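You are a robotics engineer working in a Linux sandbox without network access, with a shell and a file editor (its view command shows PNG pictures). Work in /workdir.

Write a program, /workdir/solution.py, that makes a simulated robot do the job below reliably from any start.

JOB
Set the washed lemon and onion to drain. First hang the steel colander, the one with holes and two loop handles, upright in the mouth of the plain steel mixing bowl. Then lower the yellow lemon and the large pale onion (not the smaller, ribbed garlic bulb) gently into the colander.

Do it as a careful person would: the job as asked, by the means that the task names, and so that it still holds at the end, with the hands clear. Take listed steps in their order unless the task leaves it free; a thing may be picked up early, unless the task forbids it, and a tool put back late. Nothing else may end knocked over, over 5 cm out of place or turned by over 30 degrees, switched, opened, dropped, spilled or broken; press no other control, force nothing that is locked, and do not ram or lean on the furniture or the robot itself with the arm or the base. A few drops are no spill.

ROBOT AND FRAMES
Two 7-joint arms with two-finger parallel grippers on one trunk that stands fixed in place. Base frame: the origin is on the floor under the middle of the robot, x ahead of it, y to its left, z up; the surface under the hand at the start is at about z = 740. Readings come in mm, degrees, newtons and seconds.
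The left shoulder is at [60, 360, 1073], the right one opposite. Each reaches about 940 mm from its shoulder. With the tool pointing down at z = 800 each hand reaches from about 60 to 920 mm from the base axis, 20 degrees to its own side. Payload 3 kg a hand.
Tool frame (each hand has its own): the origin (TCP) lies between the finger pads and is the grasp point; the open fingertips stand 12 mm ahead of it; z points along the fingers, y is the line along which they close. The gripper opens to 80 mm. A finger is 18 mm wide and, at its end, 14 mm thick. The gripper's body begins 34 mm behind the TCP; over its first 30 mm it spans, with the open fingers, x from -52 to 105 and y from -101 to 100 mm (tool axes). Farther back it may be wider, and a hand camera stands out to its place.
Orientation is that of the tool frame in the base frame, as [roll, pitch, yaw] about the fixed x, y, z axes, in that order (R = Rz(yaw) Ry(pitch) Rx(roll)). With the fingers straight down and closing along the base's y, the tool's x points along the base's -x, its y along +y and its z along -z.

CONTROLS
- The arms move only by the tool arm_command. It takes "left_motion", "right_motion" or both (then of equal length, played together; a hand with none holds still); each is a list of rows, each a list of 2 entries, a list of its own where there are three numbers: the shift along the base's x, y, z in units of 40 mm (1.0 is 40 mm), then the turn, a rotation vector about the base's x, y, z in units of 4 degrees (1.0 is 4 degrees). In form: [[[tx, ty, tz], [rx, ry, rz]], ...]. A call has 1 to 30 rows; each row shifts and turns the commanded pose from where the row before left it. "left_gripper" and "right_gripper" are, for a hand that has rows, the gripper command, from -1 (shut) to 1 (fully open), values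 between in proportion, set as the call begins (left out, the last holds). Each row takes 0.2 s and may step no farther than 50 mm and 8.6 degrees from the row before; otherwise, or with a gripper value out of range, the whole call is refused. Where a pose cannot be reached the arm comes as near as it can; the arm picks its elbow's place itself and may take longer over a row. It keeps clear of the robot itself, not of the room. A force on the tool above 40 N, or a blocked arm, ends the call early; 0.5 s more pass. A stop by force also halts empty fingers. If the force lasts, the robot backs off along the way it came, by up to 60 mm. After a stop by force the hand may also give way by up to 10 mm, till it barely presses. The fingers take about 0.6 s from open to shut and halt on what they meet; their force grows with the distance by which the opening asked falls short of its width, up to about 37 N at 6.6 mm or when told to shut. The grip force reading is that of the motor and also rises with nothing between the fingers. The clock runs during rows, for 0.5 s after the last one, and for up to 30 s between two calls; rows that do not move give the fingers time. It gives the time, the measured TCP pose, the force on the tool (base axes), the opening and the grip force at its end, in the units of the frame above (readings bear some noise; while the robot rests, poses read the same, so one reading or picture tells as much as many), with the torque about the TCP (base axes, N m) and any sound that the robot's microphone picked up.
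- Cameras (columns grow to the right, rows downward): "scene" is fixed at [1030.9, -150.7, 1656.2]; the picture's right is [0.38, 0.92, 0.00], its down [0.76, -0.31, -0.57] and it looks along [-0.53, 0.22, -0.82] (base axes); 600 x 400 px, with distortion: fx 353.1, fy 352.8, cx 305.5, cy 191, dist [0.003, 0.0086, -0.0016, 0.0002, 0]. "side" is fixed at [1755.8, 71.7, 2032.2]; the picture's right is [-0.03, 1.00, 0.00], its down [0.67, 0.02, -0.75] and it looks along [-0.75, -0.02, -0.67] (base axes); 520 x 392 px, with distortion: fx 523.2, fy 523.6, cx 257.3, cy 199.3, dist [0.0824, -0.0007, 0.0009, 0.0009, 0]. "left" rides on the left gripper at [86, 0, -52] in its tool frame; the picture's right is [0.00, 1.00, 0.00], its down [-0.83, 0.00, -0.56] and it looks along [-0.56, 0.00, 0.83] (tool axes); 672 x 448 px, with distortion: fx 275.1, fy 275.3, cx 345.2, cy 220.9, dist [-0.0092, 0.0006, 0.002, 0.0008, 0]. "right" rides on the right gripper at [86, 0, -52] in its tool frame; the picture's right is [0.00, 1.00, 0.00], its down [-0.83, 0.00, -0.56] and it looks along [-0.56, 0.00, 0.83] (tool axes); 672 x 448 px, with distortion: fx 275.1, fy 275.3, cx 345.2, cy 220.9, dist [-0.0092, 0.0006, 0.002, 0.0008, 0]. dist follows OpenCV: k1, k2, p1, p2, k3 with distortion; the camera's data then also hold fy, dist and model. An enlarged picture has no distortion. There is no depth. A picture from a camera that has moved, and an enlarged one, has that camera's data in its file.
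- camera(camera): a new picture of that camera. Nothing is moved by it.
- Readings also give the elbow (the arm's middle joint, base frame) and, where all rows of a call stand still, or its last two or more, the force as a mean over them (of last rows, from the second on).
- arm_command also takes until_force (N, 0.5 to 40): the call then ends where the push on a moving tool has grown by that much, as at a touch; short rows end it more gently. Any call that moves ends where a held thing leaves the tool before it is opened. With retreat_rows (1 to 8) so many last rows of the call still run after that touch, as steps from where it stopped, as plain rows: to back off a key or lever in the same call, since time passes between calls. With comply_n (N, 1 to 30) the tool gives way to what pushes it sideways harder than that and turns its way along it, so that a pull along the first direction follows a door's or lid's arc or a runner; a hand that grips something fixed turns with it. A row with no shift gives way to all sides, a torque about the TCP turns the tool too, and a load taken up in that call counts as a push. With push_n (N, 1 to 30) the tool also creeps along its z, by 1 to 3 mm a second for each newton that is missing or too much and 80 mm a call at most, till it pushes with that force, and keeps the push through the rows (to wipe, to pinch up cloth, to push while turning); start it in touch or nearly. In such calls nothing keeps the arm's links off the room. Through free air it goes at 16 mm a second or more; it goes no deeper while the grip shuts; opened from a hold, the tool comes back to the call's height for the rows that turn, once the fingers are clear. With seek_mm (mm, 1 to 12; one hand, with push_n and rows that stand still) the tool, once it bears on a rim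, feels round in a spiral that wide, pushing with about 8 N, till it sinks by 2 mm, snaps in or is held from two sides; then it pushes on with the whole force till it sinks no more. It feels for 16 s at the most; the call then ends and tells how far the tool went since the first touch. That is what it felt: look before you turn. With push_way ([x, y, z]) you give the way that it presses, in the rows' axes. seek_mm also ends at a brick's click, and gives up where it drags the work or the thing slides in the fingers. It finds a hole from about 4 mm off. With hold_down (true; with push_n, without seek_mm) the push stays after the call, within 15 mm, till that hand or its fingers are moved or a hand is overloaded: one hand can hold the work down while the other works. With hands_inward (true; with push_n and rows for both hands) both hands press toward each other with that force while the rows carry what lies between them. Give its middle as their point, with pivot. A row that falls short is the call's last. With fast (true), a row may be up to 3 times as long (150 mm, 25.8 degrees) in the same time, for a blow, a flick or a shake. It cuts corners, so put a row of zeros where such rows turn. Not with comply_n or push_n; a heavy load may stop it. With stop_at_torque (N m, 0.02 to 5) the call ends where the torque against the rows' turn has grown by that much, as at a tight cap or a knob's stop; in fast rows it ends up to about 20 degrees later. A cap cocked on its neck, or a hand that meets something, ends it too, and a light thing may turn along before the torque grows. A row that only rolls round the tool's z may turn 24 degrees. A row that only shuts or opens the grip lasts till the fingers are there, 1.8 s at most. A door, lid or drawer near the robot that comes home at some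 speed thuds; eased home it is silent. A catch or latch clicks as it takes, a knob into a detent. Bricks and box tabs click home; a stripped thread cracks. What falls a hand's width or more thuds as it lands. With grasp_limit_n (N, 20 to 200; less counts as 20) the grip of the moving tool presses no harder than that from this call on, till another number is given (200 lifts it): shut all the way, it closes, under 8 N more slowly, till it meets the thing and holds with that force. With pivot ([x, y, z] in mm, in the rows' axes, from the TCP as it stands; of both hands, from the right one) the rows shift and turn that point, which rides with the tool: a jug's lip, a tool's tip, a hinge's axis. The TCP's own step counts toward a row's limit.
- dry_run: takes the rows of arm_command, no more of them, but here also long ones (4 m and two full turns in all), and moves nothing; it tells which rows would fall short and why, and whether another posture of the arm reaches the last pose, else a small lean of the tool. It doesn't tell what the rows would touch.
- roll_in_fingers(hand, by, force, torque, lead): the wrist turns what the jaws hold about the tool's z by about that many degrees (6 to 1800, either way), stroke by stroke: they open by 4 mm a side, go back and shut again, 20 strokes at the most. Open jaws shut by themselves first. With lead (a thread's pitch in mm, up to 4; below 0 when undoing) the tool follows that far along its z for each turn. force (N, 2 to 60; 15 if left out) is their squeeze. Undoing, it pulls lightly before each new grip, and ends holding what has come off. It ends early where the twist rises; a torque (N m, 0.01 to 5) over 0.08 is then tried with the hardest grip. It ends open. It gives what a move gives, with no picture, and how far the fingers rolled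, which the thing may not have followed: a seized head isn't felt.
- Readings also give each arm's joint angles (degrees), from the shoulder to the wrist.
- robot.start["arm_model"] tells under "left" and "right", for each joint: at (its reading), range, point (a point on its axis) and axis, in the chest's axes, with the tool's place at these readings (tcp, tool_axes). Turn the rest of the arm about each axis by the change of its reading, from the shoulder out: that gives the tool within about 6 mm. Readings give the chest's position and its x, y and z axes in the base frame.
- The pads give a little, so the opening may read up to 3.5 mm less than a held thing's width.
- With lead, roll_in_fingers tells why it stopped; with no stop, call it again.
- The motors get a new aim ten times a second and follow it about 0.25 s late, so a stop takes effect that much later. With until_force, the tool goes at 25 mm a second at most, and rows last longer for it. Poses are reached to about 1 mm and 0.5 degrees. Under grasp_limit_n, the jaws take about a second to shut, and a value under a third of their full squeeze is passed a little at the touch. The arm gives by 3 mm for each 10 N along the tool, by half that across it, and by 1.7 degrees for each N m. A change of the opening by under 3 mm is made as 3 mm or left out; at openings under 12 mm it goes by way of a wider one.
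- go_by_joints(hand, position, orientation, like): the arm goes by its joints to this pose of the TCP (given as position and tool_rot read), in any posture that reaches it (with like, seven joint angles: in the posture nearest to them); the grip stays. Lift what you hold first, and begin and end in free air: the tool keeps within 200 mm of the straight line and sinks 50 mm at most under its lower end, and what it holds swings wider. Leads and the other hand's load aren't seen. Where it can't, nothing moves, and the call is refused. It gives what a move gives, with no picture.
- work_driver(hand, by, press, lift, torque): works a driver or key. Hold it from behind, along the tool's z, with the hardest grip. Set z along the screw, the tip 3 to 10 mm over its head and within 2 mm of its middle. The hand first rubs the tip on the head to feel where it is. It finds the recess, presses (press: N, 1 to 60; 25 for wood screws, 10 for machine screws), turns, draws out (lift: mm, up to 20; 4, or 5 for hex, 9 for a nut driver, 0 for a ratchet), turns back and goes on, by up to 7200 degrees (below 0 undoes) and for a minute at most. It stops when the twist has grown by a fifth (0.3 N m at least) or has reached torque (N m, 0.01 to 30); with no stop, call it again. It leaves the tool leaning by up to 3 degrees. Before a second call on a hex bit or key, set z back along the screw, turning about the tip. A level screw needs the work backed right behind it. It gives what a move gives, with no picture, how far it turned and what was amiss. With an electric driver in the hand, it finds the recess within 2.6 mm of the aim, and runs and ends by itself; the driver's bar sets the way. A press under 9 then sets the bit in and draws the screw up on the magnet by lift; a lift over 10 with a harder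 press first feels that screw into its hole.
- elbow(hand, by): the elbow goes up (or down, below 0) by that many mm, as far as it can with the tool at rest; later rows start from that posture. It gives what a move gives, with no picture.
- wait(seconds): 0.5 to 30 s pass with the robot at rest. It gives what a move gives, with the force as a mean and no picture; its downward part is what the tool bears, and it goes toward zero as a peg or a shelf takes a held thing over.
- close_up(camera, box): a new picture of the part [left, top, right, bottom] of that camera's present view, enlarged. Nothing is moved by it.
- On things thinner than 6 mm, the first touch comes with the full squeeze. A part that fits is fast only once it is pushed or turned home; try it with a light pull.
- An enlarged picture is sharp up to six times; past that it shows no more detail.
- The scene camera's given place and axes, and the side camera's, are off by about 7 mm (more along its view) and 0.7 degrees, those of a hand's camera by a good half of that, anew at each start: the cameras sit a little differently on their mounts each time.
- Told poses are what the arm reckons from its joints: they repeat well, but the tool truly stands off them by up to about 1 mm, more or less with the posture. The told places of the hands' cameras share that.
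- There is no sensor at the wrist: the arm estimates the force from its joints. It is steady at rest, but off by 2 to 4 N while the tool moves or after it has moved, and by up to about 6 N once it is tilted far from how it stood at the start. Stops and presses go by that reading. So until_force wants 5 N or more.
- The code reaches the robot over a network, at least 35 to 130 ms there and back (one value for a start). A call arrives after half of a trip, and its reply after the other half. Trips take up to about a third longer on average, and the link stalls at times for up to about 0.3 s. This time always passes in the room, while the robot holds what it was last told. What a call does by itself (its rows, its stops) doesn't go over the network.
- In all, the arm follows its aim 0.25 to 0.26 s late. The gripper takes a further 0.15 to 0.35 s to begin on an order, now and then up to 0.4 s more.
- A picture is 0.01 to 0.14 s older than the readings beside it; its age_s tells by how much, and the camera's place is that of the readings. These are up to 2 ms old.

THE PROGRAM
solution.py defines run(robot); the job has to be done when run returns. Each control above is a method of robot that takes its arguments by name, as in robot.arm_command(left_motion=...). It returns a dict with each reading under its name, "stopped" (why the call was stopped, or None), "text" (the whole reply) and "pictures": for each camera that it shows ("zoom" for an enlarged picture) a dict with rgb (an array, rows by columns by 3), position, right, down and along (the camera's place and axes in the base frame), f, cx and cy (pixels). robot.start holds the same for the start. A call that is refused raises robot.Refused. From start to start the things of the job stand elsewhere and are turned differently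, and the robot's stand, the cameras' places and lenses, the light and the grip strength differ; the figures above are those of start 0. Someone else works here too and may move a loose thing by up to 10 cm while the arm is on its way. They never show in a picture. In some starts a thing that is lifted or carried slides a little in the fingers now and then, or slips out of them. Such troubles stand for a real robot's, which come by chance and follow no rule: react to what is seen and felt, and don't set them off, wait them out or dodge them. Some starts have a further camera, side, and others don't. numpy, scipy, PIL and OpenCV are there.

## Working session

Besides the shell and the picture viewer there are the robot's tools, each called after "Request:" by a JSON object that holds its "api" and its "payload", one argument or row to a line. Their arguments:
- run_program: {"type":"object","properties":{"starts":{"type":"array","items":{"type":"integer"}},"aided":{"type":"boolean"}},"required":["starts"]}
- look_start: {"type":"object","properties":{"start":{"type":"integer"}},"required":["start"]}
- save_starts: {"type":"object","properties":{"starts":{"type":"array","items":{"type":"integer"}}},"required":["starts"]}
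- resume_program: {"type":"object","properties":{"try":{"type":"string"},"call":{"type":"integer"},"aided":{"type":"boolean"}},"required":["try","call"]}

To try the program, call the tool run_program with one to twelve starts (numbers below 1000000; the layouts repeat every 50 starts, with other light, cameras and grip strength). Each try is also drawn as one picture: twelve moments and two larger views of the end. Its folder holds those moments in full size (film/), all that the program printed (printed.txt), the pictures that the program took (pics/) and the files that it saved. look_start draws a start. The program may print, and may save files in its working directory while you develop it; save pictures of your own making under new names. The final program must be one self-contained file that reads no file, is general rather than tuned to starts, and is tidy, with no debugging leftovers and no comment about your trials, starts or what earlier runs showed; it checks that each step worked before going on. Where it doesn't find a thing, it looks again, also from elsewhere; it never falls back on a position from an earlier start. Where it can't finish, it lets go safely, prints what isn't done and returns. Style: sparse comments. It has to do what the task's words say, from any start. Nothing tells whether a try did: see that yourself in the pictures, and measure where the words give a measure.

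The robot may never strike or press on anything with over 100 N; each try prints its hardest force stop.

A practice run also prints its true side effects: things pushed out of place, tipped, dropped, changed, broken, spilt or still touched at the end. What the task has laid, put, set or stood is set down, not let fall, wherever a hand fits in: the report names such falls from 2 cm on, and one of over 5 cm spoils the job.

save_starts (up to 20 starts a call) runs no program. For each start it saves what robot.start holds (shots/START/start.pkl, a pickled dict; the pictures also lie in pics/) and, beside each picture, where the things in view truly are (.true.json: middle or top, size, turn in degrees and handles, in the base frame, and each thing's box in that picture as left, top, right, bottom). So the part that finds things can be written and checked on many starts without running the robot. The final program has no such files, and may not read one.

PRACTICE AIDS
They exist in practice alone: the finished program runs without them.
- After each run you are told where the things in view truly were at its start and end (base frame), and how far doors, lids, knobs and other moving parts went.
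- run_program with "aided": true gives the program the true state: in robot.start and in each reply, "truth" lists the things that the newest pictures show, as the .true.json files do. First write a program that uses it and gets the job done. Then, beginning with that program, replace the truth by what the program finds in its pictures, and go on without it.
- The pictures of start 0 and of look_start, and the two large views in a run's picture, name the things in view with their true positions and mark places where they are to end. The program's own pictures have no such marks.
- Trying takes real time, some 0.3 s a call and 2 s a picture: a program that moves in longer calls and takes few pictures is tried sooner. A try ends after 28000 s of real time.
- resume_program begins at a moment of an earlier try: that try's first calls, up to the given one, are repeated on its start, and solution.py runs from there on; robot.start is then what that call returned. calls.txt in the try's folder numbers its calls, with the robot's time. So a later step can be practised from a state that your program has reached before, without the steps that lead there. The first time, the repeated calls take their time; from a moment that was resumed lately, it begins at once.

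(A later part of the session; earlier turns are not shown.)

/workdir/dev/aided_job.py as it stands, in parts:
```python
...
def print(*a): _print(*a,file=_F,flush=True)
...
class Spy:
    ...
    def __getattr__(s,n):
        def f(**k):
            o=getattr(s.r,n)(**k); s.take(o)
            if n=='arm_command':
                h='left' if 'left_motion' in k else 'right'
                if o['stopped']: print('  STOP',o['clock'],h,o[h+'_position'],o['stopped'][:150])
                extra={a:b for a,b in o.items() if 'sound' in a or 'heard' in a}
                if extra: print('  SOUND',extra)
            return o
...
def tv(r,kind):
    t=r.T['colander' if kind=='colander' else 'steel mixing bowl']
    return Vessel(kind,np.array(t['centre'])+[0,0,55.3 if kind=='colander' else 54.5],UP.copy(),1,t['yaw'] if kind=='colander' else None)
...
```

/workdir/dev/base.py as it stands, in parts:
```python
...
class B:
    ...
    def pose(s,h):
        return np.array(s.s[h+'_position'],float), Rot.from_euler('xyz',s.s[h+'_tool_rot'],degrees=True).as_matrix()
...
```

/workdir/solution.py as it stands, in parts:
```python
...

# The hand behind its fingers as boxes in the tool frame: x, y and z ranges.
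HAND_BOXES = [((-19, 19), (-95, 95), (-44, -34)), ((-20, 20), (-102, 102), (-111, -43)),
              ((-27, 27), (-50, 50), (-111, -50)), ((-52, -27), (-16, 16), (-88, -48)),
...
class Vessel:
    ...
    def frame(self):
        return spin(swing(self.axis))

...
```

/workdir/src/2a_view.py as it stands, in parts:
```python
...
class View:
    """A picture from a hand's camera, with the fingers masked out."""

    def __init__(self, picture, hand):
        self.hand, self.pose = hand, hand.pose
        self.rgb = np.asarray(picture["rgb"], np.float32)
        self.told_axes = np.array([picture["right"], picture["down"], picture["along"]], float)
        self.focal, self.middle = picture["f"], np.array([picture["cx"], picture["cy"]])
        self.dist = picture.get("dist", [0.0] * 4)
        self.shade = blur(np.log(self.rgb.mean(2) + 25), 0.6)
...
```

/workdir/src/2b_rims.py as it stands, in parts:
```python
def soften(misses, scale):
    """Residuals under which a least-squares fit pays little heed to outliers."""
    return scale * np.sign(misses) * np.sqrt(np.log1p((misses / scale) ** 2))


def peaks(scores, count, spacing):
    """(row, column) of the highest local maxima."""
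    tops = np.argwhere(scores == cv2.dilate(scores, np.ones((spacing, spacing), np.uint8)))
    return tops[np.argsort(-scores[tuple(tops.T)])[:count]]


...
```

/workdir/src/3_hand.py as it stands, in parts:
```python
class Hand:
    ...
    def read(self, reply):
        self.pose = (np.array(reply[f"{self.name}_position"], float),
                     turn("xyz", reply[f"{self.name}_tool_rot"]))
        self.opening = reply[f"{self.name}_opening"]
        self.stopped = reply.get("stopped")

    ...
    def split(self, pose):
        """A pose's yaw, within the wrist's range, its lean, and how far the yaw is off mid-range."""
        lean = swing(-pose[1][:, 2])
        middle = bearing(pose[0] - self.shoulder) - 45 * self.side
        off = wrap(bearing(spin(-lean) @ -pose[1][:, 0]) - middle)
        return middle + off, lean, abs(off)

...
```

View /workdir/view/a.png

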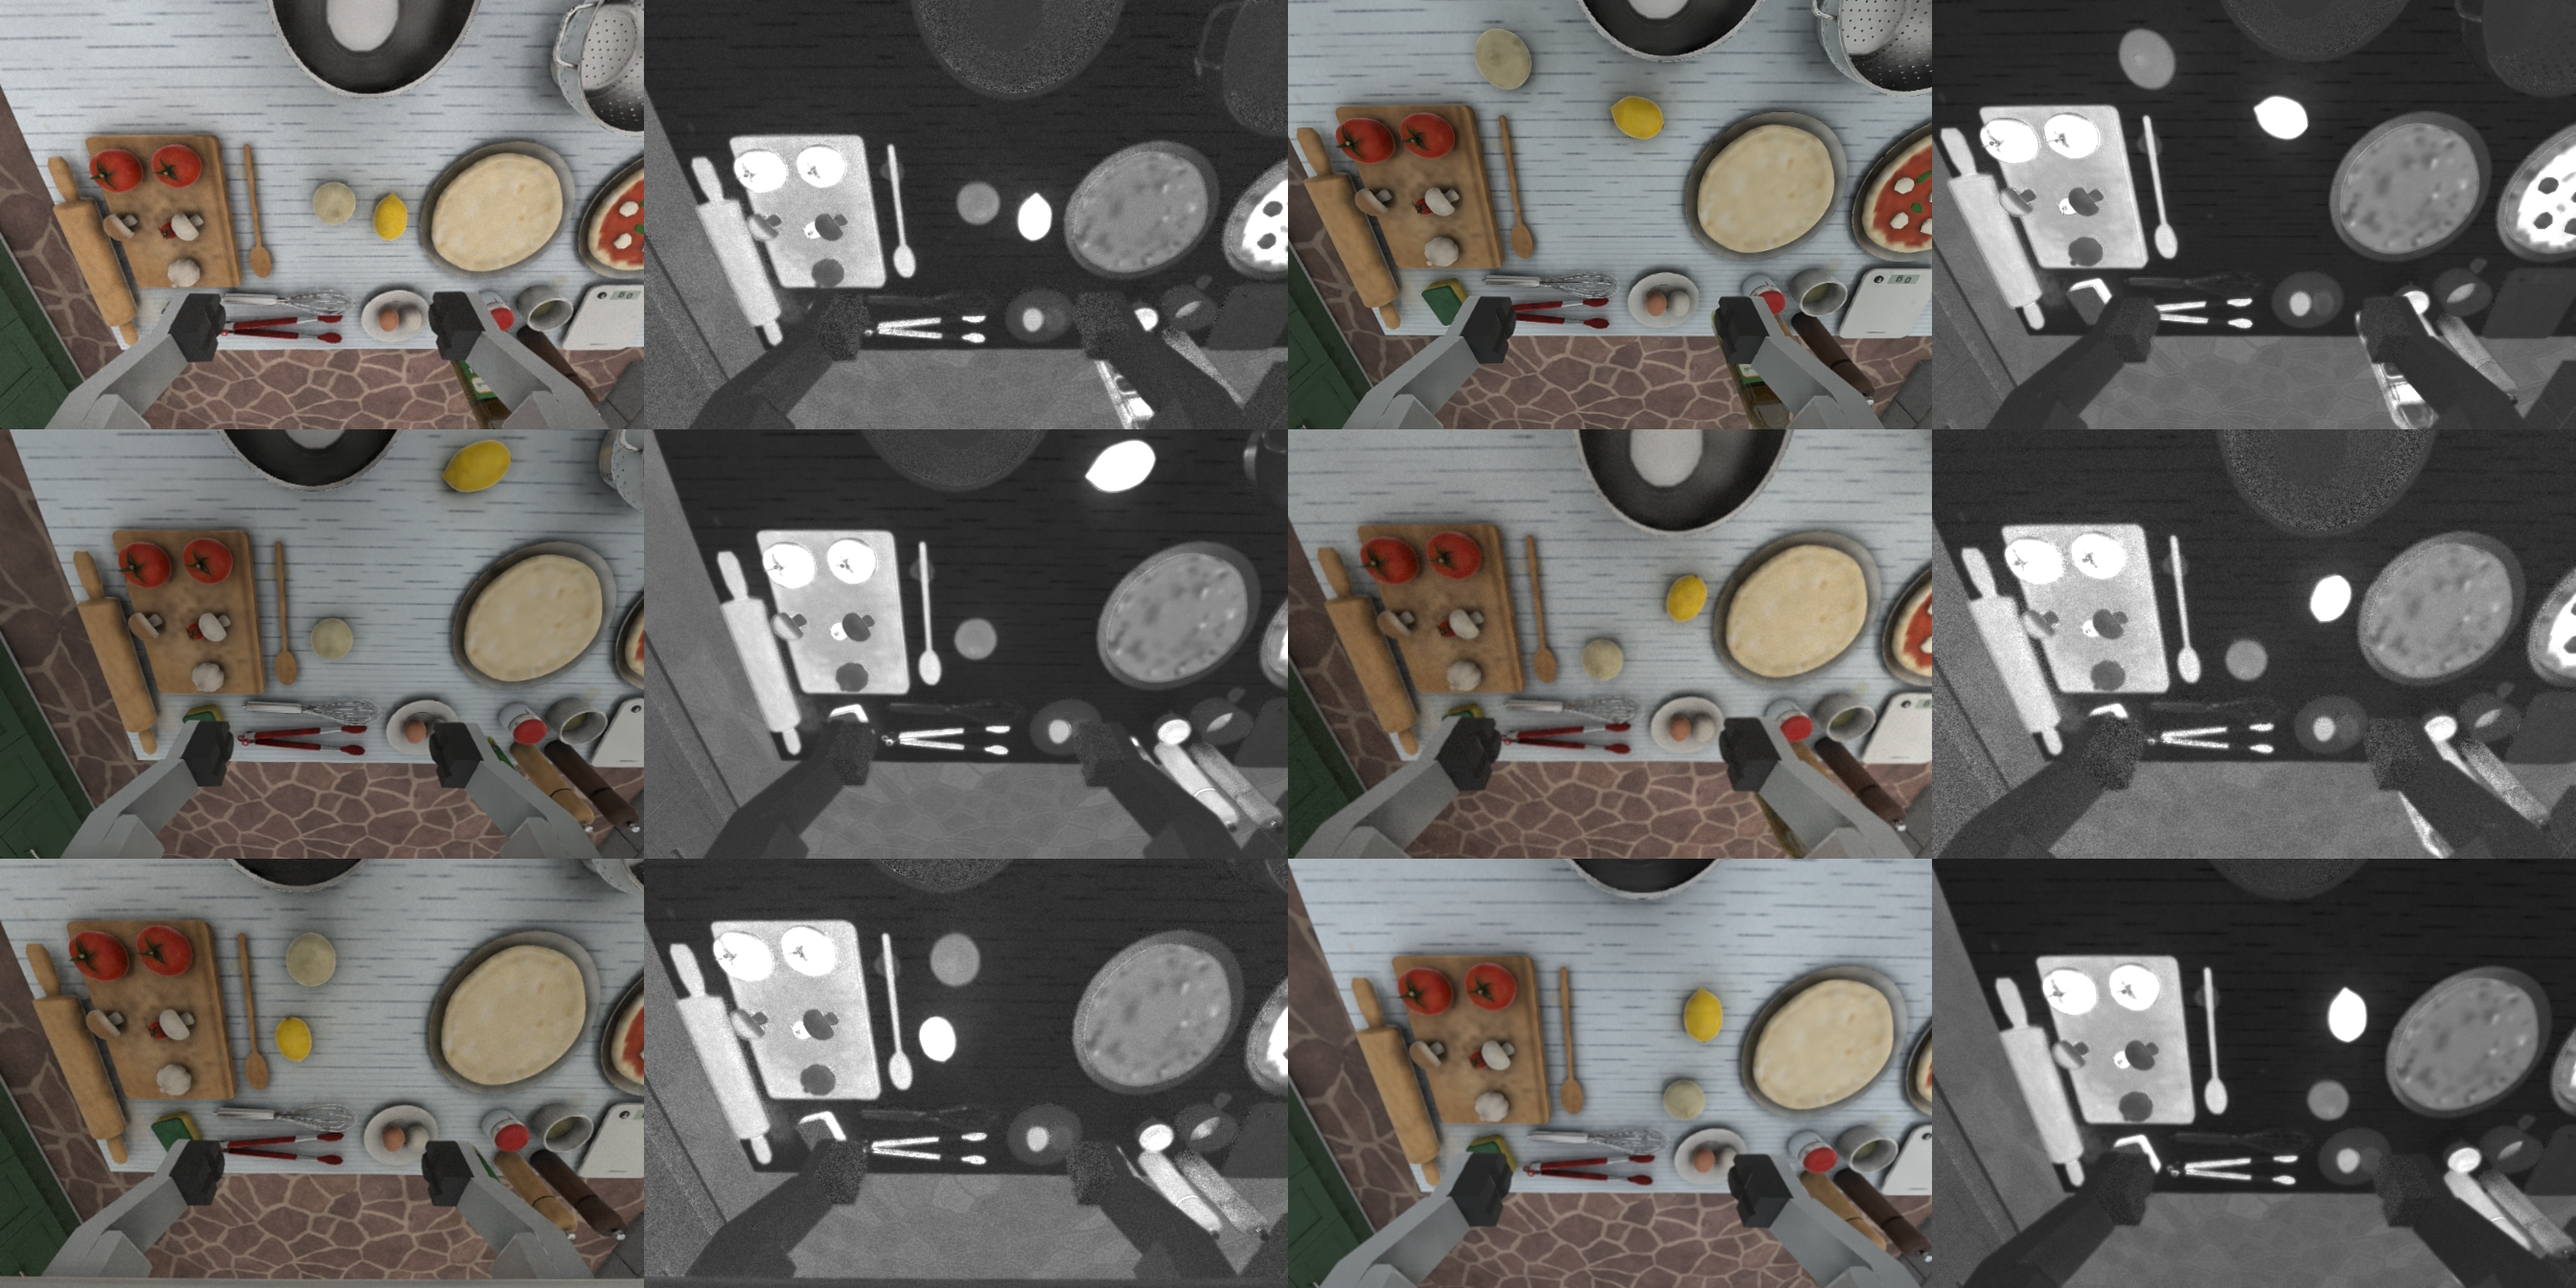

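```bash
cd /workdir && mkdir -p old && cp -r src old/src_v1 && rm src/2a_view.py src/2b_rims.py && cat > src/1_head.py <<'EOF'
"""Hang the colander in the mixing bowl, then lower the lemon and the onion into it.

Lengths are in mm and angles in degrees, in the base frame unless said otherwise.
A pose is a pair of position and rotation matrix.
"""
from dataclasses import dataclass, field, replace
from itertools import islice, product

import cv2
import numpy as np
from scipy.optimize import least_squares
from scipy.spatial.transform import Rotation

TABLE = 740.0
UP = np.array([0.0, 0.0, 1.0])
DOWN = np.diag([-1.0, 1.0, -1.0])
ORIGIN = (np.zeros(3), np.eye(3))

# How high a thing's reference point is over the table that it stands on.
HEIGHTS = {"colander": 111.5, "bowl": 109.5, "lemon": 28.5, "onion": 34.5}
# Vessels, as (radius, height over the rim). The lip is the inner edge of the rim's flange.
LIPS = {"colander": (101.3, -2.1), "bowl": (107.7, -3.3)}
WALLS = {"colander": np.array([(0, -92.5), (46, -92.5), (54, -89.5), (65, -80.5), (74.5, -70), (82, -59.5),
                               (89, -45), (94, -29.5), (97, -16.5), (99.5, -2.5), (104.5, -1)]),
         "bowl": np.array([(78, -80), (93, -60), (102, -40), (107, -20), (112.5, -1)])}
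WALL_SLOPE = 12.0
HANDLE = np.array([(104, -30), (116, -29), (127, -26), (132, -19), (132, -6),
                   (132, 6), (132, 19), (127, 26), (116, 29), (104, 30)])
NESTED_RISE = 13.5
# Fruit: half axes, and the ranges of yellowness and redness against the table top.
FRUITS = {"lemon": np.array([39.0, 28.7, 28.5]), "onion": np.array([37.0, 37.0, 34.5])}
HUES = {"lemon": ((0.6, 0.03), (3.0, 0.42)), "onion": ((0.17, 0.03), (0.48, 0.17))}

# The hand behind its fingers, as x, y and z ranges in the tool frame.
HAND_BOXES = [((-19, 19), (-95, 95), (-44, -34)), ((-20, 20), (-102, 102), (-111, -43)),
              ((-27, 27), (-50, 50), (-111, -50)), ((-52, -27), (-16, 16), (-88, -48)),
              ((72, 106), (-13, 13), (-80, -46))]
WRIST_BOX = ((-46, 46), (-46, 46), (-260, -105))
WRIST_REACH = 716.0
CAMERA_MOUNT = np.array([86.0, 0.0, -52.0])
OPEN_PADS = np.array([(0.8, 44.8, 1.6), (0.8, -44.8, 1.6)])


class Unfinished(Exception):
    """A step can't be done."""


def unit(v):
    return v / np.linalg.norm(v, axis=-1, keepdims=True)


def turn(axis, angle):
    return Rotation.from_euler(axis, angle, degrees=True).as_matrix()


def spin(vector):
    return Rotation.from_rotvec(vector, degrees=True).as_matrix()


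def spin_of(matrix):
    return Rotation.from_matrix(matrix).as_rotvec(degrees=True)


def heading(angle):
    a = np.radians(angle)
    return np.stack([np.cos(a), np.sin(a), 0 * a], -1)


def bearing(v):
    return np.degrees(np.arctan2(v[1], v[0]))


def wrap(angle, period=360.0):
    return (angle + period / 2) % period - period / 2


def flat(v):
    return np.hypot(v[..., 0], v[..., 1])


def swing(axis):
    """The shortest rotation vector that takes the vertical to this axis."""
    about = np.cross(UP, axis)
    sine = np.linalg.norm(about)
    return about / max(sine, 1e-9) * np.degrees(np.arctan2(sine, axis[2]))


def finger_boxes(opening):
    inner = opening / 2
    finger = [((-9, 9), (inner, inner + 14), (-6, 12)), ((-10, 10), (inner + 6, inner + 20), (-22, -6)),
              ((-10, 10), (inner + 12, inner + 26), (-34, -20))]
    return np.array(finger + [(x, (-y[1], -y[0]), z) for x, y, z in finger], float)


def hand_boxes(opening):
    return np.vstack([HAND_BOXES, finger_boxes(opening)])


@dataclass
class Thing:
    """A vessel by the middle of its rim, or a fruit by its middle.

    The colander's handles and the lemon's long axis lie along the frame's x.
    The score tells how much of its outline a fit found, from 0 to 1.
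    """
    kind: str
    centre: np.ndarray
    frame: np.ndarray = field(default_factory=lambda: np.eye(3))
    score: float = 0.0

    @property
    def tilt(self):
        return np.linalg.norm(swing(self.frame[:, 2]))

    @property
    def rise(self):
        return self.centre[2] - TABLE - HEIGHTS[self.kind]

    def distance(self, other):
        return np.linalg.norm(self.centre - other.centre)

    def place(self, points):
        return self.centre + points @ self.frame.T

    def ring(self, radius, height, angles):
        return self.place(radius * heading(angles) + height * UP)

    def lip(self, angles):
        return self.ring(*LIPS[self.kind], angles)

    def carried(self, begin, end):
        """Where the thing is once a frame fixed to it has gone from one pose to the other."""
        rotation = end[1] @ begin[1].T
        return replace(self, centre=end[0] + rotation @ (self.centre - begin[0]), frame=rotation @ self.frame)

    def nudged(self, change, pivot=None):
        """Shifted and turned by six numbers, in the pivot's axes or about its own middle."""
        origin, axes = pivot or (self.centre, np.eye(3))
        return self.carried((origin, axes), (origin + axes @ change[:3], axes @ spin(change[3:])))

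    def surface(self):
        if self.kind in FRUITS:
            circle = heading(np.arange(0, 360, 15.0))
            ball = np.vstack([np.cos(a) * circle + np.sin(a) * UP for a in np.radians(range(-75, 76, 25))])
            return self.place(ball * (FRUITS[self.kind] + [3, 0, 2]))
        points = [self.ring(radius + 2, height + 1, np.arange(0, 360, 4.0)) for radius, height in WALLS[self.kind]]
        if self.kind == "colander":
            loop = np.c_[HANDLE, np.zeros(len(HANDLE))]
            points.append(self.place(np.vstack([loop, -loop])))
        return np.vstack(points)


def standing(kind, place):
    return Thing(kind, np.array([place[0], place[1], TABLE + HEIGHTS[kind]]))
EOF
cat > src/2_vision.py <<'EOF'
def sample(image, pixels):
    rows = pixels.reshape(-1, pixels.shape[-2], 2).astype(np.float32)
    values = cv2.remap(image, rows[..., 0], rows[..., 1], cv2.INTER_LINEAR, borderMode=cv2.BORDER_REPLICATE)
    return values.reshape(pixels.shape[:-1] + image.shape[2:])


def blur(image, sigma):
    return cv2.GaussianBlur(image, (0, 0), sigma)


def soften(misses, scale):
    """Residuals under which a least-squares fit pays little heed to outliers."""
    return scale * np.sign(misses) * np.sqrt(np.log1p((misses / scale) ** 2))


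def peaks(scores, count, spacing):
    """(row, column) of the highest local maxima."""
    tops = np.argwhere((scores > 0) & (scores == cv2.dilate(scores, np.ones((spacing, spacing), np.uint8))))
    return tops[np.argsort(-scores[tuple(tops.T)])[:count]]


def plane_grid(centre, frame, reach, pitch):
    ticks = np.arange(-reach, reach + pitch / 2, pitch)
    return centre + np.stack(np.meshgrid(ticks, ticks), -1) @ frame[:, :2].T


def crossing(points, directions):
    """The point nearest to the lines through these points."""
    across = np.eye(3) - directions[:, :, None] * directions[:, None]
    return np.linalg.solve(across.sum(0), (across @ points[..., None]).sum(0)[:, 0])


@dataclass
class Camera:
    """What is learnt about a hand's camera: its place in the tool frame, its turn on the mount, its white."""
    mount: np.ndarray = field(default_factory=CAMERA_MOUNT.copy)
    twist: np.ndarray = field(default_factory=lambda: np.eye(3))
    white: np.ndarray | None = None
    calibrated: bool = False


class View:
    """A picture from a hand's camera, with the fingers masked out."""

    def __init__(self, picture, camera, pose, opening):
        self.camera, self.pose = camera, pose
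        self.rgb = np.asarray(picture["rgb"], np.float32)
        self.told_axes = np.array([picture["right"], picture["down"], picture["along"]], float)
        self.focal, self.middle = picture["f"], np.array([picture["cx"], picture["cy"]])
        self.dist = np.array(picture.get("dist", [0.0] * 4)[:4])
        self.grey = blur(self.rgb.mean(2), 0.6) + 25
        self.mask = np.zeros(self.grey.shape, np.float32)
        self.mask[2:-2, 2:-2] = 1
        for box in finger_boxes(opening):
            self.hide(pose[0] + np.array(list(product(*(box + [-2, 2])))) @ pose[1].T)

    @property
    def position(self):
        return self.pose[0] + self.pose[1] @ self.camera.mount

    @property
    def axes(self):
        return self.camera.twist @ self.told_axes

    def distort(self, plane):
        k1, k2, p1, p2 = self.dist
        square = (plane ** 2).sum(-1, keepdims=True)
        return plane * (1 + k1 * square + k2 * square ** 2 + 2 * plane @ [[p2], [p1]]) + square * [p2, p1]

    def project(self, points):
        local = (points - self.position) @ self.axes.T
        plane = np.clip(local[..., :2] / np.maximum(local[..., 2:], 1e-3), -3, 3)
        return self.middle + self.focal * self.distort(plane)

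    def rays(self, pixels):
        plane = (pixels - self.middle) / self.focal
        plane = 2 * plane - self.distort(plane)
        return unit(plane @ self.axes[:2] + self.axes[2])

    def on_level(self, pixels, height):
        rays = self.rays(pixels)
        return self.position + rays * (height - self.position[2]) / np.minimum(rays[..., 2:], -0.05)

    def hide(self, points):
        cv2.fillConvexPoly(self.mask, cv2.convexHull(self.project(points).astype(np.int32)), 0)
        return self

    def shows(self, pixels):
        return sample(self.mask, pixels) > 0.99

    def hues(self):
        """Yellowness, redness and brightness as logarithms, against the bare table top."""
        red, green, blue = cv2.split(np.log(blur(self.rgb, 1.0) + 10))
        hues = np.dstack([(red + green) / 2 - blue, red - green, green])
        if self.camera.white is None:
            pixels = self.project(plane_grid(np.array([660, self.position[1], TABLE]), np.eye(3), 240, 8))
            table = sample(hues, pixels)[self.shows(pixels)]
            self.camera.white = np.median(table[table[:, 0] <= np.percentile(table[:, 0], 35)], 0)
        return hues - self.camera.white


def find_pads(views):
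    """The pixels of the two open finger pads, which alone stay dark in all views, or None."""
    view = views[0]
    brightest = blur(np.max([each.rgb.max(2) for each in views], 0), 0.7)
    found = []
    for left, top in view.project(view.pose[0] + OPEN_PADS @ view.pose[1].T).astype(int) - 80:
        patch = brightest[top:top + 160, left:left + 160]
        dark = (patch < 1.65 * cv2.boxFilter(patch, -1, (25, 41)).min()).astype(np.uint8)
        _, _, stats, middles = cv2.connectedComponentsWithStats(cv2.morphologyEx(dark, cv2.MORPH_OPEN, np.ones((7, 7))))
        found += [middle + (left, top) for (_, _, width, height, area), middle in zip(stats[1:], middles[1:])
                  if 58 < height < 92 and 0.62 < width / height < 0.95 and 0.44 < area / height ** 2 < 0.66][:1]
    return np.array(found) if len(found) == 2 else None


def calibrate(views, rims):
    """Fit the camera's mount to its open pads and to one level rim as seen in differently turned views."""
    view, camera = views[0], views[0].camera
    pads, centres = find_pads(views), [each.project(rim.centre) for each, rim in zip(views, rims)]

    def misses(twist):
        camera.twist = spin(twist)
        camera.mount = crossing(OPEN_PADS, view.rays(pads) @ view.pose[1])
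        places = np.array([each.on_level(pixel, rim.centre[2]) for each, pixel, rim in zip(views, centres, rims)])
        pad_misses = view.project(view.pose[0] + OPEN_PADS @ view.pose[1].T) - pads
        return np.r_[(places - places.mean(0)).ravel(), 2 * pad_misses.ravel(), twist]

    if pads is not None:
        camera.calibrated = abs(misses(least_squares(misses, np.zeros(3)).x)).max() < 2.5
        if not camera.calibrated:
            misses(np.zeros(3))


def rim_edges(view, vessel, reach):
    """Where the dark inside gives way to the flange, within reach of the expected lip.

    Gives the angles round the rim, the pixels and their normals, and the share of the rim in view.
    Offsets along the normals count in pixels, or in mm where those are the larger.
    """
    angles = np.arange(0, 360, 3.0)
    before, pixels, after = (view.project(vessel.lip(angles + step)) for step in (-1, 0, 1))
    along = unit(after - before + 1e-9)
    normals = along[:, ::-1] * [-1, 1]
    sizes = np.clip(view.focal / ((vessel.lip(angles) - view.position) @ view.axes[2]), 1, 4)[:, None]
    offsets = np.arange(-reach - 1, reach + 1.1, 0.5)
    lines = pixels[:, None] + offsets[:, None] * (normals * sizes)[:, None]
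    grey = np.median([sample(view.grey, lines + step * along[:, None]) for step in (-4, -2, 0, 2, 4)], 0)
    slope, offsets = (grey[:, 4:] - grey[:, :-4]) / grey.mean(1, keepdims=True), offsets[2:-2]
    best = (np.sqrt(np.maximum(slope, 0)) * np.exp(-(offsets / reach) ** 2 / 2)).argmax(1)
    shown = view.shows(lines).all(1)
    found = shown & (slope[np.arange(len(best)), best] > 0.1)
    pixels = pixels + offsets[best, None] * normals * sizes
    return angles[found], pixels[found], (normals / sizes)[found], shown.mean()


def fit_rim(views, guess, freedom, pivot=None, change=np.zeros(6)):
    """Fit a vessel's pose. freedom tells how far it may be shifted and turned from the guess."""
    def offsets(change):
        vessel = guess.nudged(change, pivot)
        return np.concatenate([((view.project(vessel.lip(angles)) - pixels) * normals).sum(1)
                               for view, (angles, pixels, normals, _) in zip(views, edges)])

    for reach in (12, 8, 5, 4):
        edges = [rim_edges(view, guess.nudged(change, pivot), reach) for view in views]
        change = least_squares(lambda x: np.r_[soften(offsets(x), reach / 4) / 3, x / freedom], change, max_nfev=6).x
    edges = [rim_edges(view, guess.nudged(change, pivot), 5) for view in views]
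    score = (abs(offsets(change)) < 1.4).sum() / 120 / max(sum(edge[3] for edge in edges), 0.2)
    return replace(guess.nudged(change, pivot), score=score)


def best_of(things):
    return max(things, key=lambda thing: thing.score)


def rim_places(view, guess, reach):
    """The likeliest places for a rim like the guess, in its plane and within reach of it."""
    radius = LIPS[guess.kind][0]
    grid = plane_grid(guess.centre, guess.frame, reach + 120, 2.0)
    spokes = plane_grid(*ORIGIN, 120, 2.0) / radius
    ring = np.exp(-((flat(spokes) - 1) / 0.025) ** 2)
    ring /= ring.sum()
    pixels = view.project(grid)
    slopes, mask = np.gradient(blur(np.log(sample(view.grey, pixels)), 0.8))[::-1], view.shows(pixels) * 1.0
    weight = mask / (np.hypot(*slopes) + 0.05)
    votes = sum(cv2.filter2D(slopes[i] * weight, -1, ring * spokes[..., i]) for i in (0, 1))
    scores = (votes / (cv2.filter2D(mask, -1, ring) + 0.25))[60:-60, 60:-60]
    return [replace(guess, centre=grid[row + 60, column + 60]) for row, column in peaks(scores, 4, 15)]


def is_steel(view, vessel):
    pixels = view.project(np.vstack([vessel.ring(radius, 0, np.arange(0, 360, 6.0)) for radius in (70, 80, 90)]))
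    inside = sample(view.hues(), pixels)[view.shows(pixels)]
    return len(inside) > 0 and np.median(abs(inside[:, :2]).sum(1)) < 0.28


def has_holes(view, vessel):
    floor = plane_grid(vessel.place(-92 * UP), vessel.frame, 20, 1.0)
    shade = np.log(sample(view.grey, view.project(floor)))
    return np.std(shade - blur(shade, 3)) > 0.012


def with_handles(views, colander):
    """The colander, turned about its axis to where the wire handles are seen."""
    steps = np.linspace(0.7, len(HANDLE) - 1.7, 30)
    wire = np.stack([np.interp(steps, range(len(HANDLE)), column) for column in HANDLE.T], -1)
    normals = unit(np.gradient(wire, axis=0))[:, ::-1] * [-1, 1]
    strips = np.dstack([wire[:, None] + np.arange(-4, 5)[:, None] * normals[:, None], np.full((30, 9), -2.0)])
    points = colander.place(np.array([strips @ turn("z", angle).T for angle in range(0, 360, 2)]))
    scores = 0
    for view in views:
        pixels = view.project(points)
        colours = np.log(sample(view.rgb, pixels) + 25)
        bends = 2 * colours[:, :, 2:-2] - colours[:, :, :-4] - colours[:, :, 4:]
        ridges = np.log(np.linalg.norm(bends, axis=-1).max(2) + 0.02)
        scores = scores + (np.minimum(ridges - np.median(ridges), 1.5) * view.shows(pixels).all(2)).sum(1)
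    return replace(colander, frame=colander.frame @ turn("z", 2 * (scores[:90] + scores[90:]).argmax()))


def fruit_pixels(view, kind):
    (least_yellow, least_red), (most_yellow, most_red) = HUES[kind]
    pixels = cv2.inRange(view.hues(), (least_yellow, least_red, -1.3), (most_yellow, most_red, 1.0))
    disc = cv2.getStructuringElement(cv2.MORPH_ELLIPSE, (5, 5))
    return cv2.morphologyEx(cv2.morphologyEx(pixels, cv2.MORPH_OPEN, disc), cv2.MORPH_CLOSE, disc)


def fit_fruit(view, pixels, guess, freedom, pivot=None):
    """Fit an ellipsoid to the outline of the fruit-coloured pixels."""
    half = FRUITS[guess.kind]
    outline = np.argwhere(pixels > cv2.erode(pixels, None))[:, ::-1] * 1.0
    if len(outline) < 20:
        return replace(guess, score=0.0)
    rays = view.rays(outline[view.shows(outline)])
    scale = max(1.0, np.linalg.norm(guess.centre - view.position) / view.focal)

    def offsets(fruit, rays):
        eye = (view.position - fruit.centre) @ fruit.frame / half
        return (np.linalg.norm(np.cross(eye, unit(rays @ fruit.frame / half)), axis=1) - 1) * half[1] / scale

    change = np.zeros(6)
    for reach in (14, 8, 5):
        close = rays[abs(offsets(guess.nudged(change, pivot), rays)) < reach]
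        weight = np.sqrt(30 / max(len(close), 60))
        change = least_squares(lambda x: np.r_[soften(offsets(guess.nudged(x, pivot), close), reach / 4) * weight,
                                               x / freedom], change, max_nfev=10).x
    fruit = guess.nudged(change, pivot)

    eye = (view.position - fruit.centre) @ fruit.frame / half
    horizon = heading(np.arange(0, 360, 5.0)) @ spin(swing(unit(eye))).T / np.sqrt(max(1 - 1 / (eye @ eye), 0.1))
    inner, outer = (view.project(fruit.place(horizon * half * size)) for size in (0.86, 1.14))
    shown = view.shows(inner) & view.shows(outer)
    matched = shown & (sample(pixels, inner) > 127) & (sample(pixels, outer) < 127)
    return replace(fruit, score=matched.sum() / max(shown.sum(), 24))


def spot_fruit(view, kind, level):
    """The fruit of this kind that best fits the view, with its middle at about this height."""
    pixels = fruit_pixels(view, kind)
    depths = blur(cv2.distanceTransform(pixels & (view.mask * 255).astype(np.uint8), cv2.DIST_L2, 5), 1.5)
    fits = [Thing(kind, np.zeros(3))]
    for row, column in peaks(depths, 12, 15):
        centre = view.on_level(np.array([column, row], float), level)
        size = depths[row, column] * ((centre - view.position) @ view.axes[2]) / view.focal / FRUITS[kind][1]
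        if 0.45 < size < 1.5:
            fits += [fit_fruit(view, pixels, Thing(kind, centre, turn("z", angle)), LYING)
                     for angle in ((0, 60, 120) if kind == "lemon" else (0,))]
    return best_of(fits)


def find_clutter(views, centre):
    """Points round centre through which no view sees the bare table top."""
    points = np.vstack([plane_grid(np.r_[centre[:2], TABLE + height], np.eye(3), 150, 10).reshape(-1, 3)
                        for height in range(12, 130, 12)])
    for view in views:
        if len(points):
            pixels = view.project(points)
            yellow, red, bright = sample(view.hues(), pixels).T
            points = points[~(view.shows(pixels) & (abs(yellow) + abs(red) < 0.07) & (bright > -0.6))]
    return points
EOF
cat >> src/1_head.py <<'EOF'
EOF
python3 - <<'EOF'
h=open('/workdir/src/1_head.py').read()
h=h.replace('''
# The hand behind its fingers''','''
# How far a fit may shift and turn a thing, along and about x, y and z.
STANDING = np.array([50, 50, 0.5, 0.1, 0.1, 0.1])
NESTED = np.array([15, 15, 2, 8, 8, 0.1])
PINCHED = np.array([3, 1, 5, 3, 15, 3])
LYING = np.array([30, 30, 0.5, 0.5, 0.5, 60])
GRIPPED = np.array([10, 2, 10, 1, 20, 10])

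# The hand behind its fingers''')
open('/workdir/src/1_head.py','w').write(h)
EOF
cat > dev/data.py <<'EOF'
import pickle,glob,json,numpy as np,cv2,types,sys,time
np.set_printoptions(precision=1,suppress=True,linewidth=220)
def logs(pattern='runs/0*/log.pkl'):
    for f in sorted(glob.glob(pattern)):
        yield f.split('/')[1],pickle.load(open(f,'rb'))
def save(name,ims,nc,labels=None):
    h=max(i.shape[0] for i in ims); w=max(i.shape[1] for i in ims); out=[]
    for k,i in enumerate(ims):
        if i.ndim==2: i=np.dstack([i]*3)
        c=np.zeros((h,w,3),np.uint8); c[:i.shape[0],:i.shape[1]]=np.clip(i,0,255)
        if labels: cv2.putText(c,str(labels[k]),(4,14),0,0.45,(255,0,255),1)
        out.append(c)
    while len(out)%nc: out.append(np.zeros_like(out[0]))
    cv2.imwrite('view/'+name+'.png',np.vstack([np.hstack(out[i:i+nc]) for i in range(0,len(out),nc)])[...,::-1])
def lib():
    m=types.ModuleType('lib'); sys.modules['lib']=m
    for f in sorted(glob.glob('src/*.py')):
        exec(compile(open(f).read(),f,'exec'),m.__dict__)
    return m
def mkview(m,e,cam):
    n=e['cam']; pose=(np.array(e['read'][n+'_position'],float),m.turn('xyz',e['read'][n+'_tool_rot']))
    v=m.View(e['pic'],cam,pose,e['read'][n+'_opening']); v.tag=e['tag']; v.cam=n; v.T={t['name']:t for t in (e['truth'] or [])}; v.read=e['read']; v.seen=e.get('seen'); return v
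CAL=pickle.load(open('dev/calib.pkl','rb'))
def views(m,L,tags=None,name=None):
    T={}
    for e in L:
        e['seen']={t['name'] for t in e['truth'] or []}; T.update({t['name']:t for t in e['truth'] or []}); e['truth']=list(T.values())
    H={n:m.Camera() for n in('left','right')}
    for n,h in H.items():
        if (name,n) in CAL: h.twist=m.spin(CAL[name,n][0]); h.mount=CAL[name,n][1]
        for e in [e for e in L if e['cam']==n and e['tag']!='start'][:1]: mkview(m,e,h).hues()
    return H,[mkview(m,e,H[e['cam']]) for e in L if e['cam'] in H and (tags is None or tags(e['tag']))]
def true(m,v,kind):
    t=v.T['steel mixing bowl' if kind=='bowl' else kind]
    return m.Thing(kind,np.array(t['centre'])+[0,0,dict(colander=55.3,bowl=54.5,onion=-4.5,lemon=0)[kind]],m.turn('z',t['yaw']),1)
def draw(v,P,im=None,c=(255,0,0)):
    im=v.rgb.copy() if im is None else im
    for p in v.project(P):
        if abs(p).max()<2000: cv2.circle(im,(int(p[0]+.5),int(p[1]+.5)),0,c,-1)
    return im
def horizon(m,v,f):
    half=m.FRUITS[f.kind]; eye=(v.position-f.centre)@f.frame/half
    return f.place(m.heading(np.arange(0,360,3.0))@m.spin(m.swing(m.unit(eye))).T/np.sqrt(max(1-1/(eye@eye),.1))*half)
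EOF
cat > /tmp/a.py <<'EOF'
import sys; sys.path.insert(0,'dev')
from data import *
m=lib()
ims=[];lab=[]
for name,L in list(logs('runs/0[01][09]*/log.pkl')):
    if '13' in name[4:]: continue
    H,V=views(m,L,None,name)
    D={(v.tag,v.cam[0]):v for v in V}
    for kind in('lemon','onion'):
        out=[]
        for tag in('survey','survey2',kind+'app120',kind+'app55',kind+'app0',kind+'shut',kind+'up',kind+'over',kind+'touch','lemonin' if kind=='lemon' else 'x','onionin'):
            v=D.get((tag,'r'))
            if v is None: continue
            t=true(m,v,kind); t0=time.process_time()
            if tag[5:] in('shut','up','over','touch'):
                g=m.Thing(kind,v.pose[0]+5*v.pose[1][:,2],t.frame); f=m.fit_fruit(v,m.fruit_pixels(v,kind),g,m.GRIPPED,v.pose); e=(f.centre-t.centre)@v.pose[1]
            else:
                f=m.spot_fruit(v,kind,t.centre[2] if tag[-2:]=='in' else 740+m.HEIGHTS[kind]); e=(f.centre-t.centre)[:2]
            a=m.wrap(m.bearing(f.frame[:,0])-m.bearing(t.frame[:,0]),180) if kind=='lemon' else 0
            out.append(f"{tag[-4:]}{np.round(e).astype(int)}{a:.0f} {f.score:.2f}".replace('[ ','[').replace('  ',' '))
            if name[4:] in('start15','start4') and tag[5:] in('app55','app0','over','touch','in'):
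                im=v.rgb.copy(); px=m.fruit_pixels(v,kind); im[px>cv2.erode(px,None)]=(0,0,255)
                ims.append(draw(v,horizon(m,v,f),im)); lab.append(name+tag)
        print(name[9:],kind[0],'|'.join(out))
save('a',ims[:12],3,lab)
EOF
python3 /tmp/a.py
```

```text
1 l rvey[3 0]3 1.00|vey2[3 -1]4 1.00|p120[4 0]-4 1.00|pp55[5 0]-3 1.00|app0[4 -2]17 0.85|shut[-3 0 9]-0 1.00|onup[-2 -1 8]-1 1.00|over[-1 -2 7]-11 0.94|ouch[-7 -4 14]8 0.55|onin[-1 -6]3 0.68|onin[90 111]89 0.38
1 o rvey[-1 0]0 1.00|vey2[1 -1]0 1.00|p120[-1 -1]0 1.00|pp55[0 -3]0 0.86|app0[0 2]0 0.78|shut[-8 0 10]0 1.00|onup[-6 0 8]0 0.87|over[11 0 5]0 0.41|ouch[8 -3 4]0 0.12|onin[268 117]0 0.53
10 l rvey[1 2]-7 1.00|vey2[1 2]-4 1.00|p120[2 3]1 1.00|pp55[2 3]-1 1.00|app0[3 2]-5 0.98|shut[-18 -2 13]-5 0.89|onup[-13 -2 10]-4 0.92|over[-15 -2 11]3 0.92|ouch[5 2 5]-16 0.24|onin[5 -2]6 0.69|onin[70 85]70 0.25
10 o rvey[1 1]0 1.00|vey2[2 1]0 1.00|p120[3 -2]0 0.97|pp55[2 -3]0 0.89|app0[2 1]0 0.86|shut[-9 -1 10]0 1.00|onup[-6 -2 7]0 1.00|over[3 -2 4]0 0.56|ouch[11 -3 3]0 0.19|onin[187 181]0 0.53
15 l rvey[2 2]9 0.70|vey2[0 1]2 0.88|p120[-1 -1]-6 0.94|pp55[0 -2]-14 0.81|app0[3 -2]-16 0.90|shut[-6 0 6]-12 0.89|onup[0 0 4]-5 0.92|over[1 -1 5]-1 1.00|ouch[19 0 2]-9 0.30|onin[-4 -2]8 0.62|onin[-560 124]-65 0.00
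15 o rvey[0 0]0 0.92|vey2[0 0]0 1.00|p120[1 -1]0 1.00|pp55[1 -3]0 1.00|app0[-1 1]0 0.88|shut[-5 0 9]0 1.00|onup[-5 0 5]0 0.97|over[-7 1 7]0 1.00|ouch[3 2 4]0 0.33|onin[233 95]0 0.34
2 l rvey[-1 -3]-11 0.74|vey2[-2 -1]-5 0.97|p120[-2 -2]-11 0.83|pp55[-1 -2]-15 0.78|app0[-3 8]50 0.74|shut[-7 0 9]-5 0.92|onup[-3 0 8]3 0.96|over[-5 0 11]-4 1.00|ouch[14 2 7]-6 0.41|onin[-41 -33]-57 0.50|onin[-3 -4]-10 0.62
2 o rvey[0 1]0 0.94|vey2[2 1]0 1.00|p120[-2 1]0 0.94|pp55[-3 -1]0 0.76|app0[-8 -12]0 0.38|shut[-10 -1 13]0 0.96|onup[-6 0 7]0 0.96|over[12 -3 -2]0 0.41|ouch[-7 0 2]0 0.30|onin[47 -83]0 0.35
21 l rvey[2 -1]5 1.00|vey2[3 -1]5 1.00|p120[4 0]-2 0.97|pp55[4 0]-3 0.96|app0[3 2]7 0.77|shut[-13  1 12]-2 0.92|onup[-9 0 10]-2 0.90|over[-10  0 10]3 0.95|ouch[15 2 8]-1 0.36|onin[0 -3]6 0.68|onin[0 -4]6 0.67
21 o rvey[-1 0]0 0.88|vey2[1 -2]0 0.79|p120[1 -2]0 0.85|pp55[1 -3]0 0.74|app0[-2 0]0 0.79|shut[-9 -1 10]0 1.00|onup[-7 0 9]0 1.00|over[-3 -4 8]0 0.40|ouch[6 0 6]0 0.24|onin[175 285]0 0.44
22 l rvey[0 3]-13 1.00|vey2[0 3]-9 1.00|p120[2 4]-7 0.96|pp55[2 4]-5 0.94|app0[10 4]-18 0.66|shut[-22 -5 16]3 0.83|onup[-11 -1 10]-1 0.96|over[-6 -1 8]-8 1.00|ouch[14 1 5]-25 0.37|onin[-3 2]-10 0.68|onin[-3 2]-14 0.64
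22 o rvey[-1 0]0 0.97|vey2[0 0]0 0.97|p120[1 0]0 1.00|pp55[1 -3]0 0.83|app0[-1 1]0 0.81|shut[-7 0 9]0 1.00|onup[-6 0 6]0 0.95|over[8 0 3]0 0.53|ouch[-7 0 4]0 0.50|onin[232 147]0 0.58
26 l rvey[-1 -4]16 1.00|vey2[-1 -4]12 1.00|p120[1 -2]-3 1.00|pp55[2 -2]-7 1.00|app0[-3 -5]25 0.70|shut[-3 2 10]-2 1.00|onup[-3 1 9]1 1.00|over[-2 2 10]4 0.98|ouch[13 -1 8]24 0.42|onin[-6 -1]6 0.69|onin[-5 -3]-7 0.72
26 o rvey[-3 -1]0 0.97|vey2[-2 0]0 1.00|p120[1 1]0 1.00|pp55[1 -1]0 0.93|app0[-1 2]0 0.79|shut[-6 0 8]0 1.00|onup[-5 0 6]0 1.00|over[-6 0 6]0 0.66|ouch[-8 0 3]0 0.33|onin[237 134]0 0.30
4 l rvey[2 3]-10 0.99|vey2[2 3]-9 1.00|p120[2 2]-4 0.96|pp55[3 3]-4 0.96|app0[6 3]-17 0.69|shut[-19 -2 15]-5 0.98|onup[-12 -1 11]-4 1.00|over[-8 -1 9]-2 0.96|ouch[11 -1 7]-6 0.39|onin[87 95]-89 0.42|onin[-31 -42]-48 0.36
4 o rvey[0 1]0 1.00|vey2[2 0]0 1.00|p120[-1 0]0 0.97|pp55[-2 -1]0 0.86|app0[1 2]0 0.79|shut[-8 -1 11]0 1.00|onup[-7 -1 8]0 0.97|over[2 -3 6]0 0.60|ouch[-9 -1 8]0 0.44|onin[3 9]0 0.58
6 l rvey[3 -2]-16 0.67|vey2[2 -2]-11 0.74|p120[1 -2]-11 0.74|pp55[2 -2]-14 0.72|app0[5 0]-13 0.82|shut[-7 -1 7]5 0.86|onup[0 0 6]2 1.00|over[1 0 4]-8 1.00|ouch[14 2 6]-9 0.24|onin[-4 -5]-1 0.65|onin[-3 -4]-1 0.69
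6 o rvey[-1 3]0 1.00|vey2[2 2]0 1.00|p120[-1 1]0 0.94|pp55[-2 3]0 0.82|app0[1 1]0 0.97|shut[-8 -1 9]0 1.00|onup[-7 0 7]0 1.00|over[-4 -3 8]0 0.54|ouch[0 -1 7]0 0.10|onin[53 -66]0 0.33
8 l rvey[-7 0]-1 0.78|vey2[0 -3]-17 0.69|p120[-4 0]-1 1.00|pp55[-4 0]-2 1.00|app0[-4 0]-1 1.00|shut[-8 1 5]-3 0.95|onup[-7 1 3]-3 0.94|over[-7 1 3]-5 0.97|ouch[12 2 -3]2 0.30|onin[-5 1]-1 0.69|onin[-3 1]8 0.69
8 o rvey[-2 1]0 1.00|vey2[0 2]0 1.00|p120[-3 2]0 0.89|pp55[3 -1]0 0.79|app0[0 2]0 0.77|shut[-8 -1 10]0 1.00|onup[-6 0 7]0 1.00|over[-7 0 7]0 0.75|ouch[-9 -1 8]0 0.49|onin[-23 98]0 0.43
```

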